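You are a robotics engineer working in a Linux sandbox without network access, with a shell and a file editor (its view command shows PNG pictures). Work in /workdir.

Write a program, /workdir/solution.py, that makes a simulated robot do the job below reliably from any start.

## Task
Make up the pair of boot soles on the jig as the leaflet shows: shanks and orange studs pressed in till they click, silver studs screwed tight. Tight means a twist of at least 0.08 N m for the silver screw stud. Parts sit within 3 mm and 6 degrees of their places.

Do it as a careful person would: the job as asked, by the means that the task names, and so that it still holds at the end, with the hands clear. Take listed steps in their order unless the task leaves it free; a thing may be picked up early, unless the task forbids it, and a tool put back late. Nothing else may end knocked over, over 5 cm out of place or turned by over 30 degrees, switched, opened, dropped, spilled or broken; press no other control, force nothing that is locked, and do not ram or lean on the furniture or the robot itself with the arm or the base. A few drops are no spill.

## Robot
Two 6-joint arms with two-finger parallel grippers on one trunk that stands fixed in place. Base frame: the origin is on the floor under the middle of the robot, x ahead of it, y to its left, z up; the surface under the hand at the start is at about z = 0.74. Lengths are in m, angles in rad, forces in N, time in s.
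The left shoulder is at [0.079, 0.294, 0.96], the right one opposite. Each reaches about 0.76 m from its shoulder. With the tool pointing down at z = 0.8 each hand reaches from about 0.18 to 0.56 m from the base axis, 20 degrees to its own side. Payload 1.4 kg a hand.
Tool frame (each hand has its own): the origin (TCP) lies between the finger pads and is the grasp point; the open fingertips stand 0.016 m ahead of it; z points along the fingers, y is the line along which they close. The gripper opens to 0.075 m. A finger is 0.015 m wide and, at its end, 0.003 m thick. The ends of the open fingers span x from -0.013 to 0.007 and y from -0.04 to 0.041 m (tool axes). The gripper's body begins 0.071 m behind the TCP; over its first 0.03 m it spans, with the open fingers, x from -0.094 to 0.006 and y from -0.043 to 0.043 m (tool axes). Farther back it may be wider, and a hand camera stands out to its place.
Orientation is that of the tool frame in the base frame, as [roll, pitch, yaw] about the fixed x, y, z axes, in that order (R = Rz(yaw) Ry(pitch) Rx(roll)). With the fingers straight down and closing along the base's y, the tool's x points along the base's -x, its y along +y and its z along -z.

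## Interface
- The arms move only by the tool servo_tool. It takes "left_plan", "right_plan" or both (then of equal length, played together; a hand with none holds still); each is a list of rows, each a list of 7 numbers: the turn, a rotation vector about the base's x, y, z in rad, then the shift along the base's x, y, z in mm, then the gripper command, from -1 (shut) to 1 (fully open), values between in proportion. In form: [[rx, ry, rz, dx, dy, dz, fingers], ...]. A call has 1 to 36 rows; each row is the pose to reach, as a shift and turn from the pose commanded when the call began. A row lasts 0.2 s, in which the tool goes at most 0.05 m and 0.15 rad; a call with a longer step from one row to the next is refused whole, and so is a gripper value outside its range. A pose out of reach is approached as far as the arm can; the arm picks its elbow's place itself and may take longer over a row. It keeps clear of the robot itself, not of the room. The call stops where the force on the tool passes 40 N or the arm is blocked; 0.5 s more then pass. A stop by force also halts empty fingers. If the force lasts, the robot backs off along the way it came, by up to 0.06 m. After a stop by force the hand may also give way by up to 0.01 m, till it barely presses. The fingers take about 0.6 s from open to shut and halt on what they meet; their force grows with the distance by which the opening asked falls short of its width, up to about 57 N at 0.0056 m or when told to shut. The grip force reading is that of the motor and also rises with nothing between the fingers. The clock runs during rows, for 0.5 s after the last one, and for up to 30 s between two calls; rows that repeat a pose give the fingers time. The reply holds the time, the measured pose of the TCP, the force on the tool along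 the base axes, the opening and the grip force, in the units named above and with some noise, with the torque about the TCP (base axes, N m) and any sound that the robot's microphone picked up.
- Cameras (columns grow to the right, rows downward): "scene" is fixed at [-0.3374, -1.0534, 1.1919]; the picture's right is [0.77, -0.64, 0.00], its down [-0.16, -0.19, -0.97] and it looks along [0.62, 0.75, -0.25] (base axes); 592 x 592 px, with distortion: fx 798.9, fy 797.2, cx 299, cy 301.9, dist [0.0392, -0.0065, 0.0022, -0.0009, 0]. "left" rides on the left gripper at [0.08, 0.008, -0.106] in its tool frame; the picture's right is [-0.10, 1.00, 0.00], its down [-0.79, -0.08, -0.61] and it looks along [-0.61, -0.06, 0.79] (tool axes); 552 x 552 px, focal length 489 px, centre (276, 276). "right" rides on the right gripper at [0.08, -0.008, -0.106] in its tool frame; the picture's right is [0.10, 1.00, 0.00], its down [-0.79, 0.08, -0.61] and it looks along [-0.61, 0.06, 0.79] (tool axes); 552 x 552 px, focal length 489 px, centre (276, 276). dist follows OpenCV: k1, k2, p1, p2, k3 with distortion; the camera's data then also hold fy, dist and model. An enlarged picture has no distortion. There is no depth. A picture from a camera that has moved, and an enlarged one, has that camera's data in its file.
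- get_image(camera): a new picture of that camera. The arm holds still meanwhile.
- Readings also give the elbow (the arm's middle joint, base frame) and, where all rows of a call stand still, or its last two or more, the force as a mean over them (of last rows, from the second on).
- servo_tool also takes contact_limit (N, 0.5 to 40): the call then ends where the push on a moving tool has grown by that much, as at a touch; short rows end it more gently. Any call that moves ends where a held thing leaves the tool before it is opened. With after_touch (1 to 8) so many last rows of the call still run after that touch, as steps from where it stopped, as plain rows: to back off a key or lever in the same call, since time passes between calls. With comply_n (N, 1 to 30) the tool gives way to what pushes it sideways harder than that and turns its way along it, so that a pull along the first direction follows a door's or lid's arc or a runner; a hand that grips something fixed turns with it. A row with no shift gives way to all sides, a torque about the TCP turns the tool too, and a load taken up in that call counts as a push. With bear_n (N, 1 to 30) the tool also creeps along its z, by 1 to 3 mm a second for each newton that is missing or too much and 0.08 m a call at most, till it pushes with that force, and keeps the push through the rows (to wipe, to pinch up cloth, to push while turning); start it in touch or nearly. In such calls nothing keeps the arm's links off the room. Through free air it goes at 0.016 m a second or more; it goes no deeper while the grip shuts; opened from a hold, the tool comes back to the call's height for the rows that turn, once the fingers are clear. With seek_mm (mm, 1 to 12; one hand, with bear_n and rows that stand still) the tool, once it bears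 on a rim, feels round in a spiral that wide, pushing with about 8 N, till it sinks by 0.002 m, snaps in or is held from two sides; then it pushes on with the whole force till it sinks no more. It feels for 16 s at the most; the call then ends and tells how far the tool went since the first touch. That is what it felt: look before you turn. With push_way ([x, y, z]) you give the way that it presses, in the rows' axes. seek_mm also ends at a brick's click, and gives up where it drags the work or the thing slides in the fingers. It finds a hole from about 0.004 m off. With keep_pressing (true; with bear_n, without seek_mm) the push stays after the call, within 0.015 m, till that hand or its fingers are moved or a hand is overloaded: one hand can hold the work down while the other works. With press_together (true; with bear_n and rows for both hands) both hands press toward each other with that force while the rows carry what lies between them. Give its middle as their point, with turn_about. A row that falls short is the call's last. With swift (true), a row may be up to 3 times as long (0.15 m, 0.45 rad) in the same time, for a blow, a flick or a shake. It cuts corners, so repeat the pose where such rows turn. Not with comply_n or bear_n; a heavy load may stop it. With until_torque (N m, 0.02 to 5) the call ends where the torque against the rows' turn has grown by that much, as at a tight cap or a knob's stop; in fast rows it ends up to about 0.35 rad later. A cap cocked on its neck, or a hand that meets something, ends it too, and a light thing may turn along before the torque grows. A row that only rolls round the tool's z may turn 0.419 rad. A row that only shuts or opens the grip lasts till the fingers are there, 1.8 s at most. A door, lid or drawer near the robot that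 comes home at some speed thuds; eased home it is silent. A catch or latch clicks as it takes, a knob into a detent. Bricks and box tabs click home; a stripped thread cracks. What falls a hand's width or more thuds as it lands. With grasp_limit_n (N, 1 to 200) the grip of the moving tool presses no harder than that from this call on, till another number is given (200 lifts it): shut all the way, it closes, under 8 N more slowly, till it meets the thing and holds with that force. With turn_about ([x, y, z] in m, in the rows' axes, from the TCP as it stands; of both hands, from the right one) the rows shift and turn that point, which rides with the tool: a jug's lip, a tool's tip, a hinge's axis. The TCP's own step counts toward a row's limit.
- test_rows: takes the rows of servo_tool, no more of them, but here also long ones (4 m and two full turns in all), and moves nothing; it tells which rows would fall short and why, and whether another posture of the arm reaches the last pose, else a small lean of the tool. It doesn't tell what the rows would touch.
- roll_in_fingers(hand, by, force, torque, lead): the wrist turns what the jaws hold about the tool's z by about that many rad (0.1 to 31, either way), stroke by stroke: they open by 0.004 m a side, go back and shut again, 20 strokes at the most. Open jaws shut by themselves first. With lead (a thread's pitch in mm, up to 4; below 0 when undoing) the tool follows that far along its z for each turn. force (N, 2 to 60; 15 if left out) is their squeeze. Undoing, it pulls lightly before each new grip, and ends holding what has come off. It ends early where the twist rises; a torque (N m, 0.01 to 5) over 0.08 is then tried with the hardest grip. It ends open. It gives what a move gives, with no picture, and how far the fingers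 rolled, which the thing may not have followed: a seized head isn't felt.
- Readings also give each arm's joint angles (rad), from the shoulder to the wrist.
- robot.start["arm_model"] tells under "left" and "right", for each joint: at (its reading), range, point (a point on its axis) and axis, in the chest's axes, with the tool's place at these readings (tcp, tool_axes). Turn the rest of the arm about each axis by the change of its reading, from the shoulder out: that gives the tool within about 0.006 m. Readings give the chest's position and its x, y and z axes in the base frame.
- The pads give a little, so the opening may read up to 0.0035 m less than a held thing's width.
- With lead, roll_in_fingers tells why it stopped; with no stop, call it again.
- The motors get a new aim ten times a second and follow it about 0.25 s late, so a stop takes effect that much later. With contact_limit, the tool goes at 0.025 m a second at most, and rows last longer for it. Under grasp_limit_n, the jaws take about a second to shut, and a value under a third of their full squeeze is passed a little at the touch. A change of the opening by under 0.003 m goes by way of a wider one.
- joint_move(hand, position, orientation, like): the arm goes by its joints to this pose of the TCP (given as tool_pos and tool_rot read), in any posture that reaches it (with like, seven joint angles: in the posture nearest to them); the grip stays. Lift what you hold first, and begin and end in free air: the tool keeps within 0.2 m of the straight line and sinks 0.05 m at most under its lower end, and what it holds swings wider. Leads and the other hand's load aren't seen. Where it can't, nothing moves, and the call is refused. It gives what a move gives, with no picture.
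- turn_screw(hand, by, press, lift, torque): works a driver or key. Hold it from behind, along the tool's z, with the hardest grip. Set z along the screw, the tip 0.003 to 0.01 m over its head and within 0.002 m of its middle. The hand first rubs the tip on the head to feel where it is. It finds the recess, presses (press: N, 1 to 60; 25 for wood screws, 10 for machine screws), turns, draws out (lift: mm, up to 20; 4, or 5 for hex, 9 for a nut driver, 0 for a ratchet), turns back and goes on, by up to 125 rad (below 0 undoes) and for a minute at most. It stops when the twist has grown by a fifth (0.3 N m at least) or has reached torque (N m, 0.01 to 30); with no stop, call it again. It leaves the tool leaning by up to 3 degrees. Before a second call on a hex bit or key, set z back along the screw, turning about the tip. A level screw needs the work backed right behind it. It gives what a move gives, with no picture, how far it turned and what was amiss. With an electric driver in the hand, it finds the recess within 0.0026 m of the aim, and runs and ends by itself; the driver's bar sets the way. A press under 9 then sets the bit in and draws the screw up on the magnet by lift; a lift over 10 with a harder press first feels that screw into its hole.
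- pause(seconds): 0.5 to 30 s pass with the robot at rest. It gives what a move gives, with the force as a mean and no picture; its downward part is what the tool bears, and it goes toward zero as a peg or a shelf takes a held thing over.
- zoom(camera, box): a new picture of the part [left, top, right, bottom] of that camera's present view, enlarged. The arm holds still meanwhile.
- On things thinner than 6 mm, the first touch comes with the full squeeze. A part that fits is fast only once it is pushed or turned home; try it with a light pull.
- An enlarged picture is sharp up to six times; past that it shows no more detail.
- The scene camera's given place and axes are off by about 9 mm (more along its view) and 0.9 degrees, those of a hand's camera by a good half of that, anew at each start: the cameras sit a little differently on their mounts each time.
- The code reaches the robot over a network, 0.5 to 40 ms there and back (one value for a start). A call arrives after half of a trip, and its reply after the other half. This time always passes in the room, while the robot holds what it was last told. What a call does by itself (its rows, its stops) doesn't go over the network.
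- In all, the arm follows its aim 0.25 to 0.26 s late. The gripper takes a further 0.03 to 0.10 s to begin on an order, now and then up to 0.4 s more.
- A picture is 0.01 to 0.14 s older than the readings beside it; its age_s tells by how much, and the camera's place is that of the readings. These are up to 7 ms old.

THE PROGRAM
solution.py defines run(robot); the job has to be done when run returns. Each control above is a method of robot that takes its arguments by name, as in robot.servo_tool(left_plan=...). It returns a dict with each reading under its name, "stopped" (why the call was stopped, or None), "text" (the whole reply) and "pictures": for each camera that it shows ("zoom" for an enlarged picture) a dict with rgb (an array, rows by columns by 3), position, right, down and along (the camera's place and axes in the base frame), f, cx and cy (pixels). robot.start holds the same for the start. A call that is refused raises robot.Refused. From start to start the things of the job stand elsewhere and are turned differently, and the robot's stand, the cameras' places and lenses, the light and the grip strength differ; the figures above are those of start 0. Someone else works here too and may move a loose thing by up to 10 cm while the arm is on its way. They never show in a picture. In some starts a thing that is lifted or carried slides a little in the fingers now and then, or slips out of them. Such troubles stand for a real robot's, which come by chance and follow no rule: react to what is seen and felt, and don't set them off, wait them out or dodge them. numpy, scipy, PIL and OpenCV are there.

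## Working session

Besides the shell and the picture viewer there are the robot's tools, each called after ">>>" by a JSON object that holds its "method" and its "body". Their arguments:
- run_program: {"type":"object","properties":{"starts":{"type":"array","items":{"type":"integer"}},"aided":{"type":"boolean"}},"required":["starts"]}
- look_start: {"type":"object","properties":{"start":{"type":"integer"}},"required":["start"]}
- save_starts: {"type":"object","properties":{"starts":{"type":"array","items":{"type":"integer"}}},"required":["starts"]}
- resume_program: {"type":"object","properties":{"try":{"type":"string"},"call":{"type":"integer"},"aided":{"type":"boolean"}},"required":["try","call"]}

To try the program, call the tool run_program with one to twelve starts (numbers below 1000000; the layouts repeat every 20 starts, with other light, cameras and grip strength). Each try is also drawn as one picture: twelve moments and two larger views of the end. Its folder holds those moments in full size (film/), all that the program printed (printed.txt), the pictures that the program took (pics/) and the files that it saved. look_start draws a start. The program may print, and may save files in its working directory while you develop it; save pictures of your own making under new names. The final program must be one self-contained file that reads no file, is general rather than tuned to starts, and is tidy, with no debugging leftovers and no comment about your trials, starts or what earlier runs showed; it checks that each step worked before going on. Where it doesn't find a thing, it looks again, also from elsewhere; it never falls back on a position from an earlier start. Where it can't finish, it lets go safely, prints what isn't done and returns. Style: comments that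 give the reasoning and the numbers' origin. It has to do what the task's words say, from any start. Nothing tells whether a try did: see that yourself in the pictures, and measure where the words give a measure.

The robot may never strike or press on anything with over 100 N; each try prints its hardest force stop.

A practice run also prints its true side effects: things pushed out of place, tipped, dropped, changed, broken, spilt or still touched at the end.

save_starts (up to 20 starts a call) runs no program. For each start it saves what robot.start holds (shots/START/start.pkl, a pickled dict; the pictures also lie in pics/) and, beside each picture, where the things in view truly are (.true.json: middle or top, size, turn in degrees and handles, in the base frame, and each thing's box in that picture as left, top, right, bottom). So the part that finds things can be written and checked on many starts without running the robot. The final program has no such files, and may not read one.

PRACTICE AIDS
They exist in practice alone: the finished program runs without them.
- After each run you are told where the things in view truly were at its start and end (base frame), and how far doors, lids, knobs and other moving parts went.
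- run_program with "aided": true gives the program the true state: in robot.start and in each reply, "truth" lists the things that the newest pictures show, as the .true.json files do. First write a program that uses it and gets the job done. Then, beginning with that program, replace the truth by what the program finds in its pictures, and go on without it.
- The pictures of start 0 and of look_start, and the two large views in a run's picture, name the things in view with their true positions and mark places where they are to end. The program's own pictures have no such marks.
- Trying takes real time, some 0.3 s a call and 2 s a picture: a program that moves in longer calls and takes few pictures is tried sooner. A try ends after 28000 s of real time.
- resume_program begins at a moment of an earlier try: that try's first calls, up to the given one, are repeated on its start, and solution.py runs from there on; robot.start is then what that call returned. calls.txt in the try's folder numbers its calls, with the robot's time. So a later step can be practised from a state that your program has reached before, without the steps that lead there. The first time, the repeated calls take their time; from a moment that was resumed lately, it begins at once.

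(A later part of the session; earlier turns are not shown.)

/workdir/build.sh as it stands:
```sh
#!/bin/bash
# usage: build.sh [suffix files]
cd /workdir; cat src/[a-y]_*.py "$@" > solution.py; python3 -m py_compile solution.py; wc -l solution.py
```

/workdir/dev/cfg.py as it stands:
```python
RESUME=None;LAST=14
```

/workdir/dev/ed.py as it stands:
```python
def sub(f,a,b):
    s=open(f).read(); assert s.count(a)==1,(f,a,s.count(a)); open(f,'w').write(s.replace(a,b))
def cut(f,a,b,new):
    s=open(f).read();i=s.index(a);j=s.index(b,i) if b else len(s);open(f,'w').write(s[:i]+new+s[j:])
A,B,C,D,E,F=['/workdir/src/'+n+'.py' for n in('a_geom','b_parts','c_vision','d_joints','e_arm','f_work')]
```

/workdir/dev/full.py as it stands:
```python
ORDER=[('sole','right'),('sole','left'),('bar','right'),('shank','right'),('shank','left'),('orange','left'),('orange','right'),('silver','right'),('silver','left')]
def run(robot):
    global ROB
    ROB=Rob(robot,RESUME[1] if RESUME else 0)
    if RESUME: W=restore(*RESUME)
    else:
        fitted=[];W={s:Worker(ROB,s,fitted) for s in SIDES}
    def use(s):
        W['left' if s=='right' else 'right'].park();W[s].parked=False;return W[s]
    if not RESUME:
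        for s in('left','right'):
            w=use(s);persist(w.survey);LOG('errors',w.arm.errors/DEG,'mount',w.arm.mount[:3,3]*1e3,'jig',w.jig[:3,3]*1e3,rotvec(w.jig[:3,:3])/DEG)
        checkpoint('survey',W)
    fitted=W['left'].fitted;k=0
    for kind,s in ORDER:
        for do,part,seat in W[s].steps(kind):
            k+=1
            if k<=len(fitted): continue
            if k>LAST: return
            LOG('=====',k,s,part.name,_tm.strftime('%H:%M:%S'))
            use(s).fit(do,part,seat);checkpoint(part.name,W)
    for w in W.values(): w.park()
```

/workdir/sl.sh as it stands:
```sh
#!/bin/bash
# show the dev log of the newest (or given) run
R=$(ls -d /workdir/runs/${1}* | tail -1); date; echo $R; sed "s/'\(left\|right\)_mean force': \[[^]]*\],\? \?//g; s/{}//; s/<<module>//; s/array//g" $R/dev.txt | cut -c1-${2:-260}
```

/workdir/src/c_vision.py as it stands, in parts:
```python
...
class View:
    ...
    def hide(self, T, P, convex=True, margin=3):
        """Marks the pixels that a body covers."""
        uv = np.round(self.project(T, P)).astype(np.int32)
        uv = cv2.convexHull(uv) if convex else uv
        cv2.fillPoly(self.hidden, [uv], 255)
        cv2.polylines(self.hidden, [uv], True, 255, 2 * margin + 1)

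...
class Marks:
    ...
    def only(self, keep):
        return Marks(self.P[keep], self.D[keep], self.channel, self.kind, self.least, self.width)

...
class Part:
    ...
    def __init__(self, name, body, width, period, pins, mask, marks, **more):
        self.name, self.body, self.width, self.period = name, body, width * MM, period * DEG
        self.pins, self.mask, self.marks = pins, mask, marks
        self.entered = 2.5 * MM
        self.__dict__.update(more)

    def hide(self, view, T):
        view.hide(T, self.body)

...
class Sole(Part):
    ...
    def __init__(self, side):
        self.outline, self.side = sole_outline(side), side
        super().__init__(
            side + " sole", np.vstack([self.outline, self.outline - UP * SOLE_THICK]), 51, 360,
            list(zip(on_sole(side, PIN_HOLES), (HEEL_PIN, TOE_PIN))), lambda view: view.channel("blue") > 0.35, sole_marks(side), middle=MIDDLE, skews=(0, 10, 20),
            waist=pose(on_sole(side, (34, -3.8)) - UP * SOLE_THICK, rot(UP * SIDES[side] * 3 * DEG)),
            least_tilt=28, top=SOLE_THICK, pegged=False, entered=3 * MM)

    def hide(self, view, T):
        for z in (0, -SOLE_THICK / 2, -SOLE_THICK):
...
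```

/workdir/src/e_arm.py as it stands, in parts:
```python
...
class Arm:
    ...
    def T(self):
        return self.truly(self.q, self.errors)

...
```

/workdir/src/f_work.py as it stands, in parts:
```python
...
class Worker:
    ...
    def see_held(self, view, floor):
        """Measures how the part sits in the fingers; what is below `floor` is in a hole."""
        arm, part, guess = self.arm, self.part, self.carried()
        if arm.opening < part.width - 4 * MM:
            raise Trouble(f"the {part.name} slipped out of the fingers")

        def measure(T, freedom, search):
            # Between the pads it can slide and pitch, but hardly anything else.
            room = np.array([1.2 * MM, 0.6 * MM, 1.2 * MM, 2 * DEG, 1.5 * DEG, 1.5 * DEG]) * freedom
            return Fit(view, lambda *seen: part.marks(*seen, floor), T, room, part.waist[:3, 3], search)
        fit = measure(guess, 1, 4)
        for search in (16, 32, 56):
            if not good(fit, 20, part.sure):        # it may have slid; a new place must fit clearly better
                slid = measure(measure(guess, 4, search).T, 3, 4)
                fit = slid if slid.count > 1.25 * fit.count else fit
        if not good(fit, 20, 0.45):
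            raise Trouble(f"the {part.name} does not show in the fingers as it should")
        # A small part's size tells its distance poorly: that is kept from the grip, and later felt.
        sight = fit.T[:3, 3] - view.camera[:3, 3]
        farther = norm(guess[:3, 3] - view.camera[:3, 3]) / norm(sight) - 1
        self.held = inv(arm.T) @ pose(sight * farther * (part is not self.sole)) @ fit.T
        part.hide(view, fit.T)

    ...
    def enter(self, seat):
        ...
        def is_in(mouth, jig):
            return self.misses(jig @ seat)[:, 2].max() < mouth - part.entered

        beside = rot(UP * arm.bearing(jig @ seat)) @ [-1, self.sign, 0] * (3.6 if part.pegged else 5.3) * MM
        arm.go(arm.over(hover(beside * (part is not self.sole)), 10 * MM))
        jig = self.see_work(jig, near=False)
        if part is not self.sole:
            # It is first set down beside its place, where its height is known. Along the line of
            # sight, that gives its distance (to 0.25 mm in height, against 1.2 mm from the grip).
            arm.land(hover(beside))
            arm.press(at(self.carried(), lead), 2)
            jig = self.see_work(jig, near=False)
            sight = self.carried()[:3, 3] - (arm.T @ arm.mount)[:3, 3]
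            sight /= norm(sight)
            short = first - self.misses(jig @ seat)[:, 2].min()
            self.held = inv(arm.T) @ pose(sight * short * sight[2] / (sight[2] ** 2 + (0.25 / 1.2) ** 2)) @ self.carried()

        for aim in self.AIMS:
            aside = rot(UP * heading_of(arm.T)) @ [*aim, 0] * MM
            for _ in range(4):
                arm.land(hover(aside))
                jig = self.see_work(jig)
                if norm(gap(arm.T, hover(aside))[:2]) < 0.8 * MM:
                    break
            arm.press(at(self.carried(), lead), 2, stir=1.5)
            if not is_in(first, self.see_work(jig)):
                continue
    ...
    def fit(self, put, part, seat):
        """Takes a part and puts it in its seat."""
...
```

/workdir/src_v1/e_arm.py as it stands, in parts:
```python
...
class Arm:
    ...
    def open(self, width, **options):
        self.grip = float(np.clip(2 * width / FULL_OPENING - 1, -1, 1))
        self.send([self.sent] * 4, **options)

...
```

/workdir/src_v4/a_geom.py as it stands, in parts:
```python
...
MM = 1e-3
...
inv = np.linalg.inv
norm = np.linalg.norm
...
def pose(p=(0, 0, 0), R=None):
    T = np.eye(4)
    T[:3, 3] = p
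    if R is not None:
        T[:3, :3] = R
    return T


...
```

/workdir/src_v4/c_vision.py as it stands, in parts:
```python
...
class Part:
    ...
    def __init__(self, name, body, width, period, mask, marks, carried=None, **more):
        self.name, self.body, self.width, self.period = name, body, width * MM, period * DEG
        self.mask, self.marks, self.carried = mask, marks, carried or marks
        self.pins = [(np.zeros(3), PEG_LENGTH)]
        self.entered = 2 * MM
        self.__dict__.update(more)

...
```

```bash
cd /workdir; ./sl.sh 025_start7 210 | awk '/===== 1 /,/===== 3 /' | grep -v "fit \|pic "| head -90;  ./sl.sh 025_start7 210 | awk '/===== 3 /,/===== 4 /' | grep -v "pic " | head -70
```

```text
===== 1 right right sole 04:34:31
#29 t=64.2  right go<take<once  (4, ([-1.0, -0.9, 23.4])) -> [536.2 -44.7 821.7] F [8.2, 4.4, -1.2] M [-0.04, 0.08, -0.01] w 0.0752 0.2   1.5s
#30 t=68.5  right go<take<once  (18, ([-15.7, -392.0, -35.8])) -> [519.2 -436.6 792.9] F [-1.4, -0.7, 0.7] M [0.02, 0.03, 0.06] w 0.0752 0.1   3.9s
#32 t=70.9  right land<take<once  (9, ([11.4, 3.8, -22.0])) -> [533.0 -433.7 771.2] F [0.2, -0.5, 0.2] M [-0.04, 0.01, 0.01] w 0.0752 0.0   2.1s
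   LAND lead [1.0 0.3 -1.7] [-0.1 -0.1 -0.2] off [2.5 -0.3 0.4] [0.1 -0.3 0.4]
#34 t=73.3  right land<take<once  (9, ([-1.7, 0.4, -1.7])) -> [529.5 -433.1 771.5] F [-1.6, 0.5, 0.8] M [0.05, 0.03, 0.02] w 0.0752 0.1   2.3s
   LAND lead [1.5 0.6 -3.0] [-0.1 -0.1 -0.3] off [-0.8 -0.4 2.1] [-0.1 0.1 0.1]
#35 t=75.7  right land<take<once  (9, ([0.5, 0.1, -1.2])) -> [530.9 -432.6 769.9] F [0.3, -0.1, 0.4] M [0.0, 0.04, 0.03] w 0.0752 0.1   2.4s
   LAND lead [1.3 0.3 -3.3] [-0.1 0.0 -0.3] off [0.4 0.5 0.5] [-0.0 -0.3 0.0]
#36 t=77.0  right jaws<take<once  (3, ([0.0, 0.0, 0.0])) -> [531.0 -432.6 769.8] F [-0.4, 0.5, 0.4] M [0.04, 0.06, 0.0] w 0.0504 57.8   5.0s
#37 t=82.1  right go<enter<lay  (22, ([8.6, 387.7, 40.8])) -> [532.8 -49.8 801.8] F [0.2, -0.6, -1.4] M [-0.04, 0.07, 0.01] w 0.0504 57.9   10.0s
#39 t=84.6  right land<enter<lay  (9, ([8.5, 9.7, -3.8])) -> [541.7 -39.8 800.4] F [-1.1, -1.7, -1.3] M [0.01, 0.1, 0.01] w 0.0504 57.6   3.1s
   LAND lead [8.7 0.3 4.1] [0.6 -2.0 -0.3] off [0.4 0.1 2.5] [-0.2 0.1 0.1]
#41 t=87.5  right press<enter<lay  (11, ([-4.7, -2.5, -9.2])) -> [540.4 -41.4 786.1] F [1.6, 1.1, -2.4] M [0.02, 0.04, 0.01] w 0.0504 58.1   4.2s
   PRESS (2,) {'stir': 1.5} moved [-1.9 -0.9 -14.4] [-0.3 0.1 -0.3]
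   MISS right sole [[-0.5, -0.2, 14.1], [-0.7, -0.7, 13.4]] lean [-0.6 0.3 -0.2] held [31.2 1.4 -3.6] tilt 28.1
#43 t=89.1  right creep<enter<lay  (5, ([0.2, 1.3, -7.0])) -> [540.3 -40.7 782.3] F [1.4, -0.2, -1.4] M [-0.04, 0.06, 0.0] w 0.0504 58.2   2.4s
   CREEP enter way [0.8 1.0 -7.0] [0.6 -0.3 0.2] off [-0.6 -0.4 3.2] [-0.2 0.0 -0.1]
#44 t=91.8  right press<enter<lay  (11, ([-0.0, -0.0, -0.0])) -> [540.2 -40.7 781.3] F [1.0, -0.5, -1.4] M [-0.03, 0.09, -0.02] w 0.0504 57.9   4.5s
   PRESS (0,) {'stir': 1} moved [-0.1 0.0 -1.0] [0.0 0.2 0.2]
   MISS right sole [[-0.6, -0.0, 9.3], [-0.5, 0.0, 8.6]] lean [-0.2 0.3 0.0] held [31.2 1.4 -3.6] tilt 28.1
#46 t=94.8  right land<enter<lay  (11, ([5.8, 1.2, 14.8])) -> [543.5 -39.8 796.6] F [-1.6, -1.2, -0.6] M [-0.01, 0.11, 0.05] w 0.0504 57.6   4.4s
   LAND lead [8.3 0.4 5.0] [0.7 -2.1 -0.3] off [0.6 -0.2 -1.4] [-0.2 0.1 0.0]
#48 t=97.6  right press<enter<lay  (11, ([-4.7, -2.5, -9.3])) -> [544.4 -37.8 795.9] F [-1.8, -1.3, 0.1] M [0.04, 0.03, -0.01] w 0.0504 57.4   5.0s
   PRESS (2,) {'stir': 1.5} moved [1.7 1.3 -0.7] [0.3 -1.1 -0.3]
   MISS right sole [[5.3, 0.7, 24.1], [5.0, 0.2, 25.8]] lean [0.2 -0.8 -0.2] held [31.1 1.4 -3.7] tilt 29.3
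#50 t=100.3  right land<enter<lay  (10, ([1.2, 2.7, 10.2])) -> [539.0 -39.7 797.3] F [-3.1, -0.7, -1.6] M [-0.06, 0.06, -0.01] w 0.0504 58.0   4.3s
   LAND lead [8.7 0.2 5.4] [0.6 -1.9 -0.4] off [-0.6 0.3 -0.7] [0.0 -0.2 0.1]
#52 t=103.2  right press<enter<lay  (11, ([-4.8, -2.6, -9.2])) -> [539.7 -40.4 788.1] F [0.2, -0.6, -1.3] M [-0.01, 0.05, 0.01] w 0.0504 58.2   4.5s
   PRESS (2,) {'stir': 1.5} moved [0.3 -1.0 -9.3] [-0.3 -0.1 -0.5]
   MISS right sole [[-0.8, 0.0, 16.3], [-1.1, -0.5, 16.4]] lean [-0.3 -0.1 -0.3] held [31.0 1.4 -3.8] tilt 28.9
#54 t=105.0  right creep<enter<lay  (6, ([0.7, 0.3, -9.3])) -> [539.7 -40.0 781.1] F [0.2, 0.2, -1.6] M [-0.04, 0.07, -0.02] w 0.0504 57.5   2.6s
   CREEP enter way [0.8 -0.1 -9.3] [0.3 0.0 0.3] off [-0.6 0.4 2.3] [-0.3 0.2 0.1]
#55 t=107.8  right press<enter<lay  (11, ([-0.0, -0.0, -0.0])) -> [540.0 -40.0 778.5] F [2.0, 1.3, -1.6] M [-0.05, 0.08, 0.01] w 0.0504 58.0   4.1s
   PRESS (0,) {'stir': 1} moved [0.3 -0.2 -2.6] [-0.1 0.1 -0.1]
   MISS right sole [[-0.5, 0.3, 6.6], [-0.6, 0.2, 5.9]] lean [-0.3 0.3 -0.1] held [31.0 1.4 -3.8] tilt 28.6
#57 t=109.6  right creep<lay<once  (6, ([0.4, -0.0, -9.7])) -> [540.0 -40.3 772.6] F [0.4, -0.1, -0.2] M [-0.09, 0.07, 0.01] w 0.0504 58.0   2.8s
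   CREEP lay way [0.3 -0.2 -9.7] [0.3 -0.3 -0.0] off [-0.5 -0.1 3.8] [-0.3 0.2 -0.0]
   MISS right sole [[-0.5, 0.2, 0.8], [-0.5, 0.1, 0.3]] lean [-0.2 0.2 -0.1] held [31.0 1.4 -3.9] tilt 28.7
#59 t=111.0  right jaws<let_go<lay  (3, ([0.0, 0.0, 0.0])) -> [540.2 -40.0 772.8] F [-0.9, -1.1, -0.4] M [0.0, 0.03, 0.03] w 0.0636 0.0   1.7s
CHECKPOINT right sole 59
===== 2 left left sole 04:35:59
#60 t=116.2  right go<park<use  (23, ([-250.5, -326.7, 165.2])) -> [291.8 -366.5 942.9] F [-0.3, 0.0, 0.0] M [-0.02, 0.03, 0.03] w 0.0636 0.0   5.3s
#61 t=119.7  left go<take<once  (14, ([230.9, -6.0, -144.9])) -> [532.9 352.2 794.7] F [-1.7, -0.8, 0.1] M [-0.03, -0.04, 0.01] w 0.0749 0.1   3.4s
#63 t=122.3  left land<take<once  (9, ([7.6, -4.9, -21.0])) -> [539.9 347.2 775.6] F [-1.5, -0.8, 0.4] M [-0.03, 0.01, -0.05] w 0.0749 0.1   2.1s
   LAND lead [1.5 0.6 -1.5] [0.3 -0.3 0.2] off [-0.6 -0.0 1.9] [-0.4 0.3 -0.2]
#65 t=124.8  left land<take<once  (9, ([0.5, 0.2, -2.7])) -> [541.3 347.6 771.8] F [-1.4, -1.4, 0.6] M [-0.04, 0.0, -0.01] w 0.0749 0.1   2.5s
   LAND lead [1.1 0.5 -1.3] [0.3 -0.3 0.2] off [0.6 0.1 -0.3] [-0.0 0.0 -0.1]
#66 t=126.2  left jaws<take<once  (3, ([0.0, 0.0, 0.0])) -> [542.0 348.5 771.8] F [-0.5, 0.0, 0.7] M [-0.05, -0.01, 0.0] w 0.0504 58.3   3.7s
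#67 t=130.8  left go<enter<lay  (20, ([-1.9, -275.3, 37.3])) -> [532.8 76.9 799.3] F [-2.0, 1.8, -1.4] M [0.0, 0.08, -0.04] w 0.0504 57.9   7.7s
#69 t=133.3  left land<enter<lay  (9, ([8.1, -9.0, -1.1])) -> [541.1 67.6 800.7] F [-1.8, 0.2, -1.9] M [0.02, 0.05, -0.05] w 0.0504 57.7   3.8s
   LAND lead [8.3 -0.5 7.1] [-0.6 -2.0 0.4] off [0.3 -0.3 2.3] [0.0 0.2 -0.0]
#71 t=136.2  left press<enter<lay  (11, ([-5.0, 2.7, -9.0])) -> [539.8 69.3 793.2] F [-1.6, 1.1, -1.0] M [-0.02, 0.03, -0.03] w 0.0504 57.8   4.7s
   PRESS (2,) {'stir': 1.5} moved [-1.9 1.1 -7.4] [0.5 0.0 0.4]
   MISS left sole [[-0.6, -0.1, 21.1], [-0.9, 0.6, 20.5]] lean [0.5 0.2 0.3] held [31.2 -1.5 -4.5] tilt 28.0
#73 t=138.9  left land<enter<lay  (10, ([6.5, -2.5, 7.6])) -> [543.1 67.5 800.7] F [-1.1, 1.5, -0.6] M [0.02, 0.08, 0.0] w 0.0504 57.4   3.7s
   LAND lead [7.8 -0.5 5.7] [-0.7 -1.9 0.3] off [0.7 -0.0 2.3] [0.2 -0.2 0.3]
#75 t=141.4  left land<enter<lay  (9, ([-0.2, 0.7, -1.4])) -> [542.3 69.0 797.6] F [-1.5, 1.0, -0.3] M [0.04, 0.07, -0.01] w 0.0504 57.7   3.4s
   LAND lead [8.2 -0.8 6.2] [-0.9 -1.8 0.1] off [-0.6 0.5 -0.8] [0.2 -0.3 0.2]
#77 t=144.1  left land<enter<lay  (10, ([0.1, -0.7, 0.4])) -> [541.8 69.6 797.9] F [-1.2, 1.1, -1.5] M [0.02, 0.05, -0.01] w 0.0504 57.8   3.5s
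   LAND lead [9.0 -1.4 6.4] [-0.8 -1.8 0.1] off [-1.3 1.0 -0.4] [-0.1 0.0 0.1]
#79 t=146.8  left land<enter<lay  (10, ([0.5, -0.9, 0.4])) -> [542.8 67.9 798.9] F [-0.3, 0.8, -2.5] M [0.01, 0.06, -0.04] w 0.0504 58.2   3.7s
   LAND lead [8.9 -1.3 6.1] [-0.7 -1.8 0.1] off [0.2 -0.1 0.5] [-0.1 -0.1 0.0]
#81 t=149.7  left press<enter<lay  (11, ([-5.1, 2.7, -9.1])) -> [546.0 65.1 796.7] F [0.3, -0.6, 0.7] M [0.0, 0.16, -0.01] w 0.0504 58.2   5.3s
   PRESS (2,) {'stir': 1.5} moved [4.1 -1.1 -2.3] [-0.5 -0.6 -0.1]
   MISS left sole [[7.1, -0.9, 24.4], [7.2, -1.1, 25.5]] lean [-0.6 -0.5 -0.1] held [31.1 -1.5 -4.6] tilt 28.8
#83 t=152.6  left land<enter<lay  (10, ([1.5, -2.9, 8.5])) -> [538.9 67.5 798.7] F [-1.7, 0.7, -0.7] M [0.01, 0.05, -0.01] w 0.0504 57.4   4.3s
   LAND lead [8.9 -1.1 5.8] [-0.6 -1.9 0.2] off [-0.1 -0.3 0.5] [-0.2 0.2 -0.2]
#85 t=155.5  left press<enter<lay  (11, ([-5.1, 2.7, -9.0])) -> [539.4 67.8 790.2] F [0.6, 0.3, -2.6] M [-0.01, 0.04, -0.01] w 0.0504 57.5   5.0s
   PRESS (2,) {'stir': 1.5} moved [0.3 0.6 -8.5] [0.5 -0.1 0.3]
   MISS left sole [[-0.6, -0.6, 17.9], [-0.8, -0.2, 17.6]] lean [0.2 0.1 0.2] held [31.1 -1.5 -4.6] tilt 28.3
#87 t=157.3  left creep<enter<lay  (6, ([0.8, 0.5, -10.9])) -> [539.1 67.5 781.8] F [-3.4, 2.6, 0.4] M [-0.02, 0.07, -0.05] w 0.0504 58.0   2.6s
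   CREEP enter way [0.5 0.8 -10.9] [-0.2 -0.1 -0.0] off [-0.7 -1.1 2.5] [0.3 0.2 0.1]
#88 t=160.1  left press<enter<lay  (11, ([-0.0, 0.0, -0.0])) -> [539.6 68.0 778.5] F [-0.8, 0.8, -1.3] M [-0.03, 0.07, 0.01] w 0.0504 58.0   4.8s
   PRESS (0,) {'stir': 1} moved [0.2 0.7 -3.3] [-0.1 -0.1 -0.1]
   MISS left sole [[-0.4, -0.6, 6.5], [-0.5, -0.5, 6.1]] lean [0.3 0.2 0.1] held [31.1 -1.5 -4.7] tilt 28.3
#90 t=162.0  left creep<lay<once  (6, ([0.6, 0.2, -9.3])) -> [539.5 67.9 772.7] F [-0.8, 0.4, -0.1] M [-0.02, -0.04, 0.01] w 0.0504 57.6   3.6s
   CREEP lay way [0.5 0.4 -9.3] [-0.2 -0.2 -0.0] off [-0.6 -0.5 3.5] [0.2 0.2 0.0]
   MISS left sole [[-0.5, -0.6, 0.9], [-0.5, -0.6, 0.6]] lean [0.3 0.1 0.0] held [31.1 -1.5 -4.7] tilt 28.3
#92 t=163.5  left jaws<let_go<lay  (3, ([0.0, 0.0, 0.0])) -> [540.6 67.5 773.0] F [-1.3, 0.4, 0.1] M [0.02, 0.03, 0.0] w 0.0634 0.0   1.7s
CHECKPOINT left sole 92
===== 3 right clamp bar 04:37:32
===== 3 right clamp bar 04:37:32
#93 t=168.8  left go<park<use  (23, ([-239.8, 292.8, 164.0])) -> [300.9 360.8 941.5] F [0.3, 0.2, -0.2] M [0.03, 0.03, -0.02] w 0.0634 0.0   4.3s
#94 t=171.8  right go<search<locate  (12, ([140.7, 50.0, -40.0])) -> [434.1 -315.7 902.8] F [0.4, -0.1, 1.4] M [-0.02, 0.04, 0.01] w 0.0747 0.0   3.3s
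   fit find share 1.00 n 207 x [-0.7 -0.5 -0.2 -0.0 -0.0 0.5 -0.5 -0.0] doubt [0.1 0.5 0.4 0.1 0.1 0.2] T [648.8 -292.8 752.3] [-0.0 -0.0 96.5]
   fit find share 1.00 n 72 x [-0.1 -0.4 -0.1 -0.0 0.0 0.6 -0.2 0.0 0.0] doubt [0.2 0.5 0.5 0.1 0.1 0.6] T [588.4 -289.6 752.4] [-0.0 -0.0 96.6]
   fit find share 1.00 n 37 x [1.4 0.5 0.0 0.0 -0.0 -0.2 -0.1 0.0] doubt [0.3 0.2 0.5 0.1 0.1 4.9] T [490.9 -275.4 752.5] [0.0 -0.0 -0.2]
   fit find share 1.00 n 37 x [1.5 -0.1 0.0 -0.0 -0.0 0.1 -0.2 0.0] doubt [0.3 0.2 0.5 0.1 0.1 4.7] T [496.5 -325.1 752.5] [-0.0 -0.0 0.1]
   fit find share 1.00 n 34 x [1.7 -0.1 0.0 0.0 -0.0 0.2 -0.2 0.0] doubt [0.4 0.2 0.5 0.1 0.1 4.8] T [541.1 -320.1 752.5] [0.0 -0.0 0.2]
   fit find share 1.00 n 34 x [1.6 0.4 0.0 0.0 -0.0 0.1 -0.1 0.0] doubt [0.4 0.2 0.5 0.1 0.1 4.9] T [535.5 -270.5 752.5] [0.0 -0.0 0.1]
   fit find share 0.76 n 97 x [0.5 0.4 0.0 0.0 0.0 -0.3 0.0 0.1 -0.0 0.2] doubt [0.2 0.1 0.5 0.1 0.1 1.5] T [445.9 -280.6 752.5] [0.0 0.0 5.7]
   fit find share 0.80 n 102 x [-0.2 0.3 0.0 -0.0 0.0 -5.1 -0.1 0.0 -0.1 0.2] doubt [0.2 0.1 0.5 0.1 0.1 1.5] T [451.5 -330.1 752.5] [-0.0 0.0 6.9]
#96 t=178.7  right go<take<once  (18, ([200.6, 13.8, -106.2])) -> [633.1 -300.2 797.1] F [-6.9, -0.7, 0.2] M [0.05, -0.02, 0.05] w 0.053 0.0   5.9s
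   fit see share 0.94 n 236 x [-0.9 2.6 -1.1 0.0 -0.5 -0.4 -0.4 0.0] doubt [0.3 0.3 0.3 0.3 0.1 0.2] T [651.3 -291.7 751.4] [-0.4 -0.5 -83.8]
#98 t=181.2  right land<take<once  (9, ([10.0, 7.6, -24.7])) -> [643.3 -294.6 772.6] F [-2.3, -1.1, 1.1] M [0.05, -0.04, 0.01] w 0.053 0.2   2.3s
   LAND lead [0.7 0.8 -3.4] [-0.1 -0.1 -0.3] off [0.2 -2.0 0.2] [-0.2 -0.2 -0.1]
#99 t=182.3  right press<take<once  (3, ([-5.5, 1.6, -10.8])) -> [643.6 -293.4 770.1] F [-0.4, -0.1, 2.2] M [0.07, -0.04, 0.03] w 0.0532 0.0   2.7s
   PRESS (2,)  moved [0.3 1.2 -2.5] [0.2 0.4 -0.3]
   fit see share 0.83 n 222 x [-0.0 -0.0 -0.3 0.0 0.4 0.4 -0.4 0.1] doubt [0.2 0.2 0.1 0.3 0.1 0.1] T [651.3 -291.7 751.8] [-0.1 -0.2 -83.4]
#101 t=185.0  right land<take<once  (10, ([5.3, -0.4, 9.6])) -> [644.2 -292.8 770.5] F [-1.3, -0.3, 0.2] M [0.0, 0.01, -0.01] w 0.0529 0.0   4.6s
   LAND lead [-0.0 0.9 -2.9] [-0.0 0.0 -0.1] off [1.2 -0.2 -0.8] [-0.2 -0.2 -0.3]
#102 t=186.5  right jaws<take<once  (3, ([0.0, 0.0, 0.0])) -> [646.1 -292.1 771.1] F [1.7, 0.1, 0.7] M [0.1, 0.09, 0.0] w 0.0172 57.9   2.5s
#103 t=194.5  right go<enter<lay  (36, ([-133.5, 293.2, 36.2])) -> [505.6 -5.0 798.2] F [0.6, 0.2, -0.2] M [-0.04, 0.03, 0.0] w 0.0172 58.3   10.2s
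#104 t=195.4  right go<enter<lay  (2, ([0.0, 0.0, 0.0])) -> [505.6 -5.0 798.1] F [-0.9, -0.3, -2.3] M [-0.02, 0.08, -0.02] w 0.0172 57.8   1.6s
   fit measure share 0.31 n 70 x [0.3 0.1 -0.1 0.8 -0.5 0.3 0.5 0.0] doubt [1.1 0.2 0.4 1.6 0.2 0.1] T [506.9 5.2 780.3] [0.9 1.8 90.4]
   fit measure share 0.52 n 115 x [2.3 -0.0 0.8 1.2 -1.2 0.1 0.0 0.1] doubt [0.5 0.2 0.2 1.2 0.1 0.1] T [507.0 7.3 781.2] [1.7 1.5 90.2]
   fit measure share 0.51 n 114 x [0.0 0.0 -0.0 0.1 -0.0 0.0 0.1 0.1] doubt [0.5 0.2 0.3 1.2 0.1 0.1] T [507.0 7.3 781.2] [1.7 1.6 90.2]
   fit measure share 0.88 n 191 x [7.9 -0.0 0.1 0.2 -0.5 0.3 0.6 -0.0] doubt [0.4 0.1 0.2 0.4 0.1 0.1] T [506.9 12.8 780.4] [0.4 1.3 90.4]
   fit measure share 0.88 n 191 x [0.1 -0.0 -0.0 -0.0 -0.0 -0.0 0.6 -0.0] doubt [0.4 0.1 0.2 0.4 0.1 0.1] T [506.9 12.9 780.4] [0.3 1.3 90.4]
   fit see_jig share 0.97 n 375 x [-0.8 0.2 0.3 -0.0 0.3 0.1 -0.0 0.1 0.8 0.2 0.0 0.2 0.0 -0.6] doubt [0.1 0.1 0.1 0.1 0.0 0.0] T [512.3 22.9 751.2] [0.1 0.1 0.5]
#106 t=198.2  right land<enter<lay  (9, ([4.1, 9.6, -6.0])) -> [510.6 6.1 792.6] F [-2.5, -0.8, 0.2] M [0.01, 0.0, -0.03] w 0.0172 57.9   3.8s
   LAND lead [6.3 2.1 5.7] [1.2 -0.9 0.1] off [1.4 0.8 0.6] [0.1 -0.1 0.1]
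#107 t=199.4  right press<enter<lay  (3, ([-4.6, -4.4, -10.2])) -> [510.8 5.0 786.7] F [0.9, 0.3, -0.8] M [-0.01, 0.06, -0.05] w 0.0172 58.6   2.4s
   PRESS (2,)  moved [-0.5 -1.1 -5.9] [-0.2 -0.2 -0.1]
   fit measure share 0.58 n 128 x [3.2 0.4 -1.5 0.7 0.4 0.1 -1.0 -0.1] doubt [0.6 0.1 0.2 0.6 0.1 0.1] T [512.3 19.4 770.4] [0.2 0.6 90.7]
   fit measure share 0.86 n 189 x [6.6 0.3 -2.8 0.3 -0.0 -0.1 0.5 -0.0] doubt [0.4 0.1 0.2 0.4 0.1 0.1] T [512.3 22.8 769.2] [0.1 0.0 90.5]
   fit measure share 0.86 n 189 x [0.1 -0.0 -0.0 -0.0 -0.0 -0.0 0.5 -0.0] doubt [0.4 0.1 0.2 0.4 0.1 0.1] T [512.4 22.9 769.1] [0.1 0.0 90.5]
   fit see_jig share 0.99 n 373 x [-0.1 -0.5 -0.1 0.1 0.1 0.1 0.0 0.1 0.8 0.2 0.0 0.1 0.0 -0.6] doubt [0.1 0.1 0.1 0.0 0.0 0.0] T [512.3 22.3 751.2] [0.2 0.2 0.6]
   MISS clamp bar [[-3.2, -5.1, 11.8], [-3.1, -5.2, 11.6]] lean [-0.1 -0.1 -0.1] held [6.3 -0.3 16.3] tilt 38.8
#109 t=202.4  right land<enter<lay  (11, ([5.2, 16.8, 7.3])) -> [512.4 19.1 792.2] F [-1.0, -0.5, -1.6] M [0.01, 0.02, 0.03] w 0.0172 58.3   4.9s
   LAND lead [5.2 1.9 4.1] [1.0 -0.8 0.1] off [2.0 0.2 2.7] [0.3 -0.2 0.1]
   fit measure share 0.38 n 85 x [0.5 0.4 -1.1 0.6 1.3 -0.6 -0.1 -0.0] doubt [1.0 0.1 0.4 0.9 0.2 0.1] T [514.0 24.5 778.8] [-0.2 1.1 90.1]
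   fit measure share 0.55 n 100 x [0.9 0.0 -3.7 -2.1 -1.4 -0.4 -0.1 0.3] doubt [3.7 0.3 0.6 1.7 0.4 0.1] T [514.4 24.9 776.2] [-0.1 -3.1 90.3]
   fit measure share 0.53 n 99 x [0.6 0.0 -0.1 0.0 0.1 0.0 -0.1 0.3] doubt [3.1 0.3 0.6 1.6 0.4 0.1] T [514.4 25.5 776.1] [-0.2 -3.0 90.3]
   fit measure share 0.89 n 195 x [13.2 0.7 -5.5 0.4 -0.0 0.0 0.4 -0.1] doubt [0.4 0.1 0.2 0.4 0.1 0.1] T [513.6 37.3 774.5] [0.7 -0.1 90.7]
   fit measure share 0.89 n 195 x [0.1 -0.0 -0.1 -0.0 -0.0 -0.0 0.5 -0.1] doubt [0.4 0.1 0.2 0.4 0.1 0.1] T [513.6 37.4 774.5] [0.7 -0.1 90.7]
   fit see_jig share 0.98 n 352 x [0.0 0.5 0.1 0.0 -0.1 -0.1 -0.0 0.2 0.9 0.1 0.0 0.1 0.0 -0.4] doubt [0.1 0.2 0.1 0.1 0.0 0.1] T [512.3 22.8 751.3] [0.2 0.1 0.5]
#111 t=205.1  right land<enter<lay  (9, ([-0.9, -0.2, -1.6])) -> [511.8 18.3 792.1] F [-2.2, -1.8, 0.5] M [0.02, -0.01, 0.01] w 0.0172 57.6   4.5s
   LAND lead [4.7 2.3 2.5] [0.9 -0.7 0.1] off [0.7 -0.6 2.6] [0.2 -0.2 -0.0]
   fit measure share 0.39 n 86 x [0.3 0.4 -1.1 0.2 1.4 -0.7 -0.1 -0.0] doubt [0.8 0.1 0.3 0.9 0.1 0.1] T [513.5 23.4 778.8] [-0.6 0.9 89.8]
   fit measure share 0.53 n 97 x [1.1 -0.0 -3.7 -2.3 -1.3 -0.4 -0.1 0.3] doubt [3.7 0.3 0.6 1.6 0.4 0.1] T [513.9 24.3 776.1] [-0.5 -3.2 90.1]
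   fit measure share 0.52 n 97 x [0.7 0.0 -0.1 -0.1 0.1 0.0 -0.1 0.3] doubt [3.1 0.3 0.6 1.6 0.4 0.1] T [513.9 24.9 776.0] [-0.6 -3.2 90.1]
   fit measure share 0.88 n 193 x [13.2 0.6 -5.5 0.0 0.0 0.0 0.4 -0.0] doubt [0.4 0.1 0.2 0.4 0.1 0.1] T [513.2 36.4 774.4] [0.3 -0.3 90.5]
   fit measure share 0.88 n 193 x [0.2 -0.0 -0.1 -0.1 -0.0 -0.0 0.5 -0.1] doubt [0.4 0.1 0.2 0.4 0.1 0.1] T [513.2 36.6 774.3] [0.3 -0.4 90.5]
   fit see_jig share 0.98 n 354 x [-0.0 -0.3 -0.1 -0.1 -0.0 -0.0 -0.0 0.2 0.9 0.1 0.0 0.0 0.0 -0.4] doubt [0.1 0.2 0.1 0.1 0.0 0.1] T [512.3 22.5 751.2] [0.1 0.1 0.5]
#113 t=208.0  right land<enter<lay  (9, ([-0.6, -0.2, -1.6])) -> [513.0 19.1 792.0] F [-1.6, -2.0, 0.1] M [-0.06, 0.07, 0.04] w 0.0172 57.8   5.1s
   LAND lead [3.3 2.5 1.0] [0.7 -0.5 0.1] off [2.3 -0.4 2.6] [0.4 -0.3 0.0]
   fit measure share 0.38 n 84 x [0.5 0.4 -1.1 0.4 1.3 -0.7 -0.2 0.0] doubt [1.0 0.1 0.4 0.8 0.2 0.1] T [514.7 24.5 778.6] [-0.5 0.8 89.8]
   fit measure share 0.54 n 99 x [1.4 0.0 -3.8 -1.5 -1.3 -0.4 -0.1 0.3] doubt [3.8 0.3 0.6 1.7 0.5 0.1] T [515.0 25.5 776.0] [0.1 -2.8 90.1]
   fit measure share 0.52 n 98 x [1.2 0.1 -0.2 0.4 0.1 0.0 -0.1 0.3] doubt [3.1 0.3 0.6 1.7 0.4 0.1] T [514.9 26.7 775.8] [0.4 -2.4 90.1]
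   fit measure share 0.88 n 193 x [13.3 0.6 -5.5 0.1 -0.0 -0.0 0.4 -0.0] doubt [0.4 0.1 0.2 0.4 0.1 0.1] T [514.4 37.3 774.3] [0.4 -0.5 90.5]
   fit measure share 0.88 n 193 x [0.1 -0.0 -0.1 -0.0 -0.0 -0.0 0.5 -0.0] doubt [0.4 0.1 0.2 0.4 0.1 0.1] T [514.4 37.5 774.3] [0.4 -0.5 90.5]
   fit see_jig share 0.98 n 348 x [0.1 -0.0 -0.1 0.0 0.1 0.0 -0.0 0.2 0.9 0.1 0.0 0.1 0.0 -0.4] doubt [0.1 0.2 0.1 0.1 0.0 0.1] T [512.4 22.5 751.1] [0.2 0.2 0.5]
#115 t=210.6  right land<enter<lay  (9, ([-1.2, -0.6, -1.6])) -> [510.9 19.1 791.9] F [-2.2, -2.1, 0.9] M [0.04, 0.0, 0.04] w 0.0172 57.8   5.1s
   LAND lead [3.0 2.0 -0.5] [0.6 -0.5 0.1] off [0.6 0.9 2.5] [0.2 -0.0 -0.1]
   fit measure share 0.37 n 83 x [0.5 0.4 -1.1 0.4 1.4 -0.7 -0.2 -0.0] doubt [1.0 0.1 0.4 0.9 0.2 0.1] T [512.6 24.4 778.5] [-0.4 1.2 89.8]
   fit measure share 0.53 n 97 x [1.8 0.1 -3.8 -1.5 -1.2 -0.3 -0.2 0.3] doubt [3.8 0.3 0.6 1.9 0.5 0.1] T [512.8 25.8 775.8] [0.1 -2.3 90.1]
   fit measure share 0.48 n 98 x [1.3 0.1 -0.3 0.2 0.1 0.0 -0.1 0.3] doubt [3.0 0.3 0.6 1.8 0.4 0.1] T [512.7 27.1 775.6] [0.2 -2.0 90.1]
   fit measure share 0.86 n 189 x [13.2 0.6 -5.5 -0.1 0.0 -0.0 0.4 0.0] doubt [0.4 0.1 0.2 0.4 0.1 0.1] T [512.2 37.2 774.2] [0.3 -0.2 90.4]
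   fit measure share 0.86 n 189 x [0.2 -0.0 -0.1 0.0 -0.0 -0.0 0.5 -0.0] doubt [0.4 0.1 0.2 0.4 0.1 0.1] T [512.2 37.4 774.1] [0.4 -0.2 90.4]
   fit see_jig share 0.97 n 351 x [-0.2 0.3 -0.2 -0.0 -0.0 -0.0 -0.0 0.2 1.0 0.1 0.0 0.0 0.0 -0.5] doubt [0.1 0.2 0.1 0.1 0.0 0.1] T [512.2 22.8 750.9] [0.1 0.1 0.5]
```

```bash
cd /workdir; python3 - <<'E'
exec(open('/workdir/dev/ed.py').read())
cut(F,"        # A small part's size tells","        part.hide(view, fit.T)","""        # A part's size tells its distance to some 3 mm only. Unless it has moved more than that,
        # the distance is kept from the grip, or as it was felt.
        sight = fit.T[:3, 3] - view.camera[:3, 3]
        farther = norm(guess[:3, 3] - view.camera[:3, 3]) - norm(sight)
        keep = abs(farther) < 4 * MM and part is not self.sole
        self.held = inv(arm.T) @ pose(sight / norm(sight) * farther * keep) @ fit.T
""")
sub(F,"against 1.2 mm from the grip","against 1.5 mm from the grip")
sub(F,"(0.25 / 1.2)","(0.25 / 1.5)")
sub(F,"@ [*aim, 0] * MM","@ [*aim, 0] * MM * (0.35 if part is self.sole else 1)")
sub(C,"self.entered = 2.5 * MM","self.entered = 2 * MM")
sub(C,"pegged=False, entered=3 * MM)\n\n","pegged=False)\n\n")
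sub(C,"pegged=False, entered=3 * MM)","pegged=False)")
E
./build.sh dev/harness.py dev/cfg.py dev/full.py
```

```text
1388 solution.py
```

>>> {"method": "run_program", "body": {"starts": [1,8]}}

```text
start 1: the program crashed; ended at 421 s after 242 calls; force stops 0; side effects: sole stud left is still touched; picture: runs/026_start1/film.png
truly, at the start (base frame, m): left boot sole middle [0.567, 0.364, 0.757], turned -86.0 degrees; right boot sole middle [0.543, -0.435, 0.757], turned -88.0 degrees; yellow clamp bar middle [0.643, -0.317, 0.758], turned -90.0 degrees; black shank middle [0.62, 0.24, 0.754], turned 6.0 degrees; orange stud middle [0.527, 0.206, 0.756], turned -84.0 degrees; orange stud middle [0.523, 0.256, 0.756], turned -84.0 degrees; orange stud middle [0.572, 0.211, 0.756], turned -84.0 degrees; orange stud middle [0.567, 0.26, 0.756], turned -84.0 degrees; silver screw stud middle [0.483, 0.202, 0.757], turned -84.0 degrees; silver screw stud middle [0.478, 0.251, 0.757], turned -84.0 degrees; black shank middle [0.583, -0.307, 0.754], turned 0.0 degrees; orange stud middle [0.488, -0.282, 0.756], turned -90.0 degrees; orange stud middle [0.488, -0.332, 0.756], turned -90.0 degrees; orange stud middle [0.533, -0.282, 0.756], turned -90.0 degrees; orange stud middle [0.533, -0.332, 0.756], turned -90.0 degrees; silver screw stud middle [0.443, -0.282, 0.757], turned -90.0 degrees
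truly, at the end (base frame, m): left boot sole middle [0.567, 0.069, 0.756], turned -90.0 degrees; right boot sole middle [0.567, -0.039, 0.756], turned -90.0 degrees; yellow clamp bar middle [0.511, 0.015, 0.766], turned 89.0 degrees; black shank middle [0.561, 0.072, 0.762], turned 91.0 degrees; orange stud middle [0.659, 0.044, 0.766], turned -89.0 degrees; orange stud middle [0.567, 0.26, 0.756], turned -84.0 degrees; black shank middle [0.561, -0.042, 0.762], turned 90.0 degrees; orange stud middle [0.488, -0.282, 0.756], turned -90.0 degrees; orange stud middle [0.488, -0.332, 0.756], turned -90.0 degrees; orange stud middle [0.533, -0.282, 0.756], turned -90.0 degrees; orange stud middle [0.533, -0.332, 0.756], turned -90.0 degrees; silver screw stud middle [0.443, -0.282, 0.757], turned -90.0 degrees; silver screw stud middle [0.443, -0.332, 0.757], turned -90.0 degrees; sole jig middle [0.567, 0.015, 0.758], turned -90.0 degrees; left sole board middle [0.573, 0.306, 0.746], turned -84.0 degrees; sole leaflet middle [0.839, 0.253, 0.873], turned -88.0 degrees
Trying again: the orange stud did not click.
Trying again: the orange stud did not click.
Trying again: the orange stud did not click.
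Traceback (most recent call last):
  File "solution.py", line 1387, in run
    use(s).fit(do,part,seat);checkpoint(part.name,W)
    ~~~~~~~~~~^^^^^^^^^^^^^^
  File "solution.py", line 1249, in fit
    persist(once)
    ~~~~~~~^^^^^^
  File "solution.py", line 888, in persist
    return step()
  File "solution.py", line 1248, in once
    put(seat)
    ~~~^^^^^^
  File "solution.py", line 1211, in press_in
    raise Trouble(f"the {self.part.name} did not click")
<run_path>.Trouble: the orange stud did not click

start 8: the program crashed; ended at 584 s after 350 calls; force stops 0; side effects: sole stud right is still touched; picture: runs/026_start8/film.png
truly, at the start (base frame, m): left boot sole middle [0.556, 0.37, 0.757], turned -86.0 degrees; right boot sole middle [0.567, -0.428, 0.757], turned -88.0 degrees; yellow clamp bar middle [0.667, -0.31, 0.758], turned -90.0 degrees; black shank middle [0.61, 0.247, 0.754], turned 6.0 degrees; orange stud middle [0.519, 0.212, 0.756], turned -84.0 degrees; orange stud middle [0.513, 0.262, 0.756], turned -84.0 degrees; orange stud middle [0.563, 0.217, 0.756], turned -84.0 degrees; orange stud middle [0.558, 0.267, 0.756], turned -84.0 degrees; silver screw stud middle [0.474, 0.207, 0.757], turned -84.0 degrees; silver screw stud middle [0.468, 0.257, 0.757], turned -84.0 degrees; black shank middle [0.607, -0.3, 0.754], turned 0.0 degrees; orange stud middle [0.512, -0.275, 0.756], turned -90.0 degrees; orange stud middle [0.512, -0.325, 0.756], turned -90.0 degrees; orange stud middle [0.557, -0.275, 0.756], turned -90.0 degrees; orange stud middle [0.557, -0.325, 0.756], turned -90.0 degrees; silver screw stud middle [0.467, -0.275, 0.757], turned -90.0 degrees
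truly, at the end (base frame, m): left boot sole middle [0.566, 0.069, 0.756], turned -90.0 degrees; right boot sole middle [0.567, -0.039, 0.756], turned -90.0 degrees; yellow clamp bar middle [0.511, 0.015, 0.766], turned 90.0 degrees; black shank middle [0.56, 0.072, 0.762], turned 91.0 degrees; orange stud middle [0.658, 0.086, 0.764], turned -85.0 degrees; orange stud middle [0.659, 0.045, 0.764], turned -89.0 degrees; orange stud middle [0.612, 0.098, 0.764], turned -92.0 degrees; orange stud middle [0.613, 0.04, 0.764], turned -102.0 degrees; silver screw stud middle [0.474, 0.207, 0.757], turned -84.0 degrees; silver screw stud middle [0.468, 0.257, 0.757], turned -84.0 degrees; black shank middle [0.561, -0.042, 0.762], turned -90.0 degrees; orange stud middle [0.659, -0.015, 0.765], turned -88.0 degrees; orange stud middle [0.512, -0.325, 0.756], turned -90.0 degrees; orange stud middle [0.557, -0.275, 0.756], turned -90.0 degrees; orange stud middle [0.557, -0.325, 0.756], turned -90.0 degrees; silver screw stud middle [0.467, -0.275, 0.757], turned -90.0 degrees
Trying again: the fingers closed to 64 mm on the clamp bar.
Trying again: the orange stud did not click.
Trying again: the orange stud did not click.
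Trying again: the orange stud did not click.
Trying again: the orange stud did not click.
Traceback (most recent call last):
  File "solution.py", line 1387, in run
    use(s).fit(do,part,seat);checkpoint(part.name,W)
    ~~~~~~~~~~^^^^^^^^^^^^^^
  File "solution.py", line 1249, in fit
    persist(once)
    ~~~~~~~^^^^^^
  File "solution.py", line 888, in persist
    return step()
  File "solution.py", line 1248, in once
    put(seat)
    ~~~^^^^^^
  File "solution.py", line 1211, in press_in
    raise Trouble(f"the {self.part.name} did not click")
<run_path>.Trouble: the orange stud did not click
```

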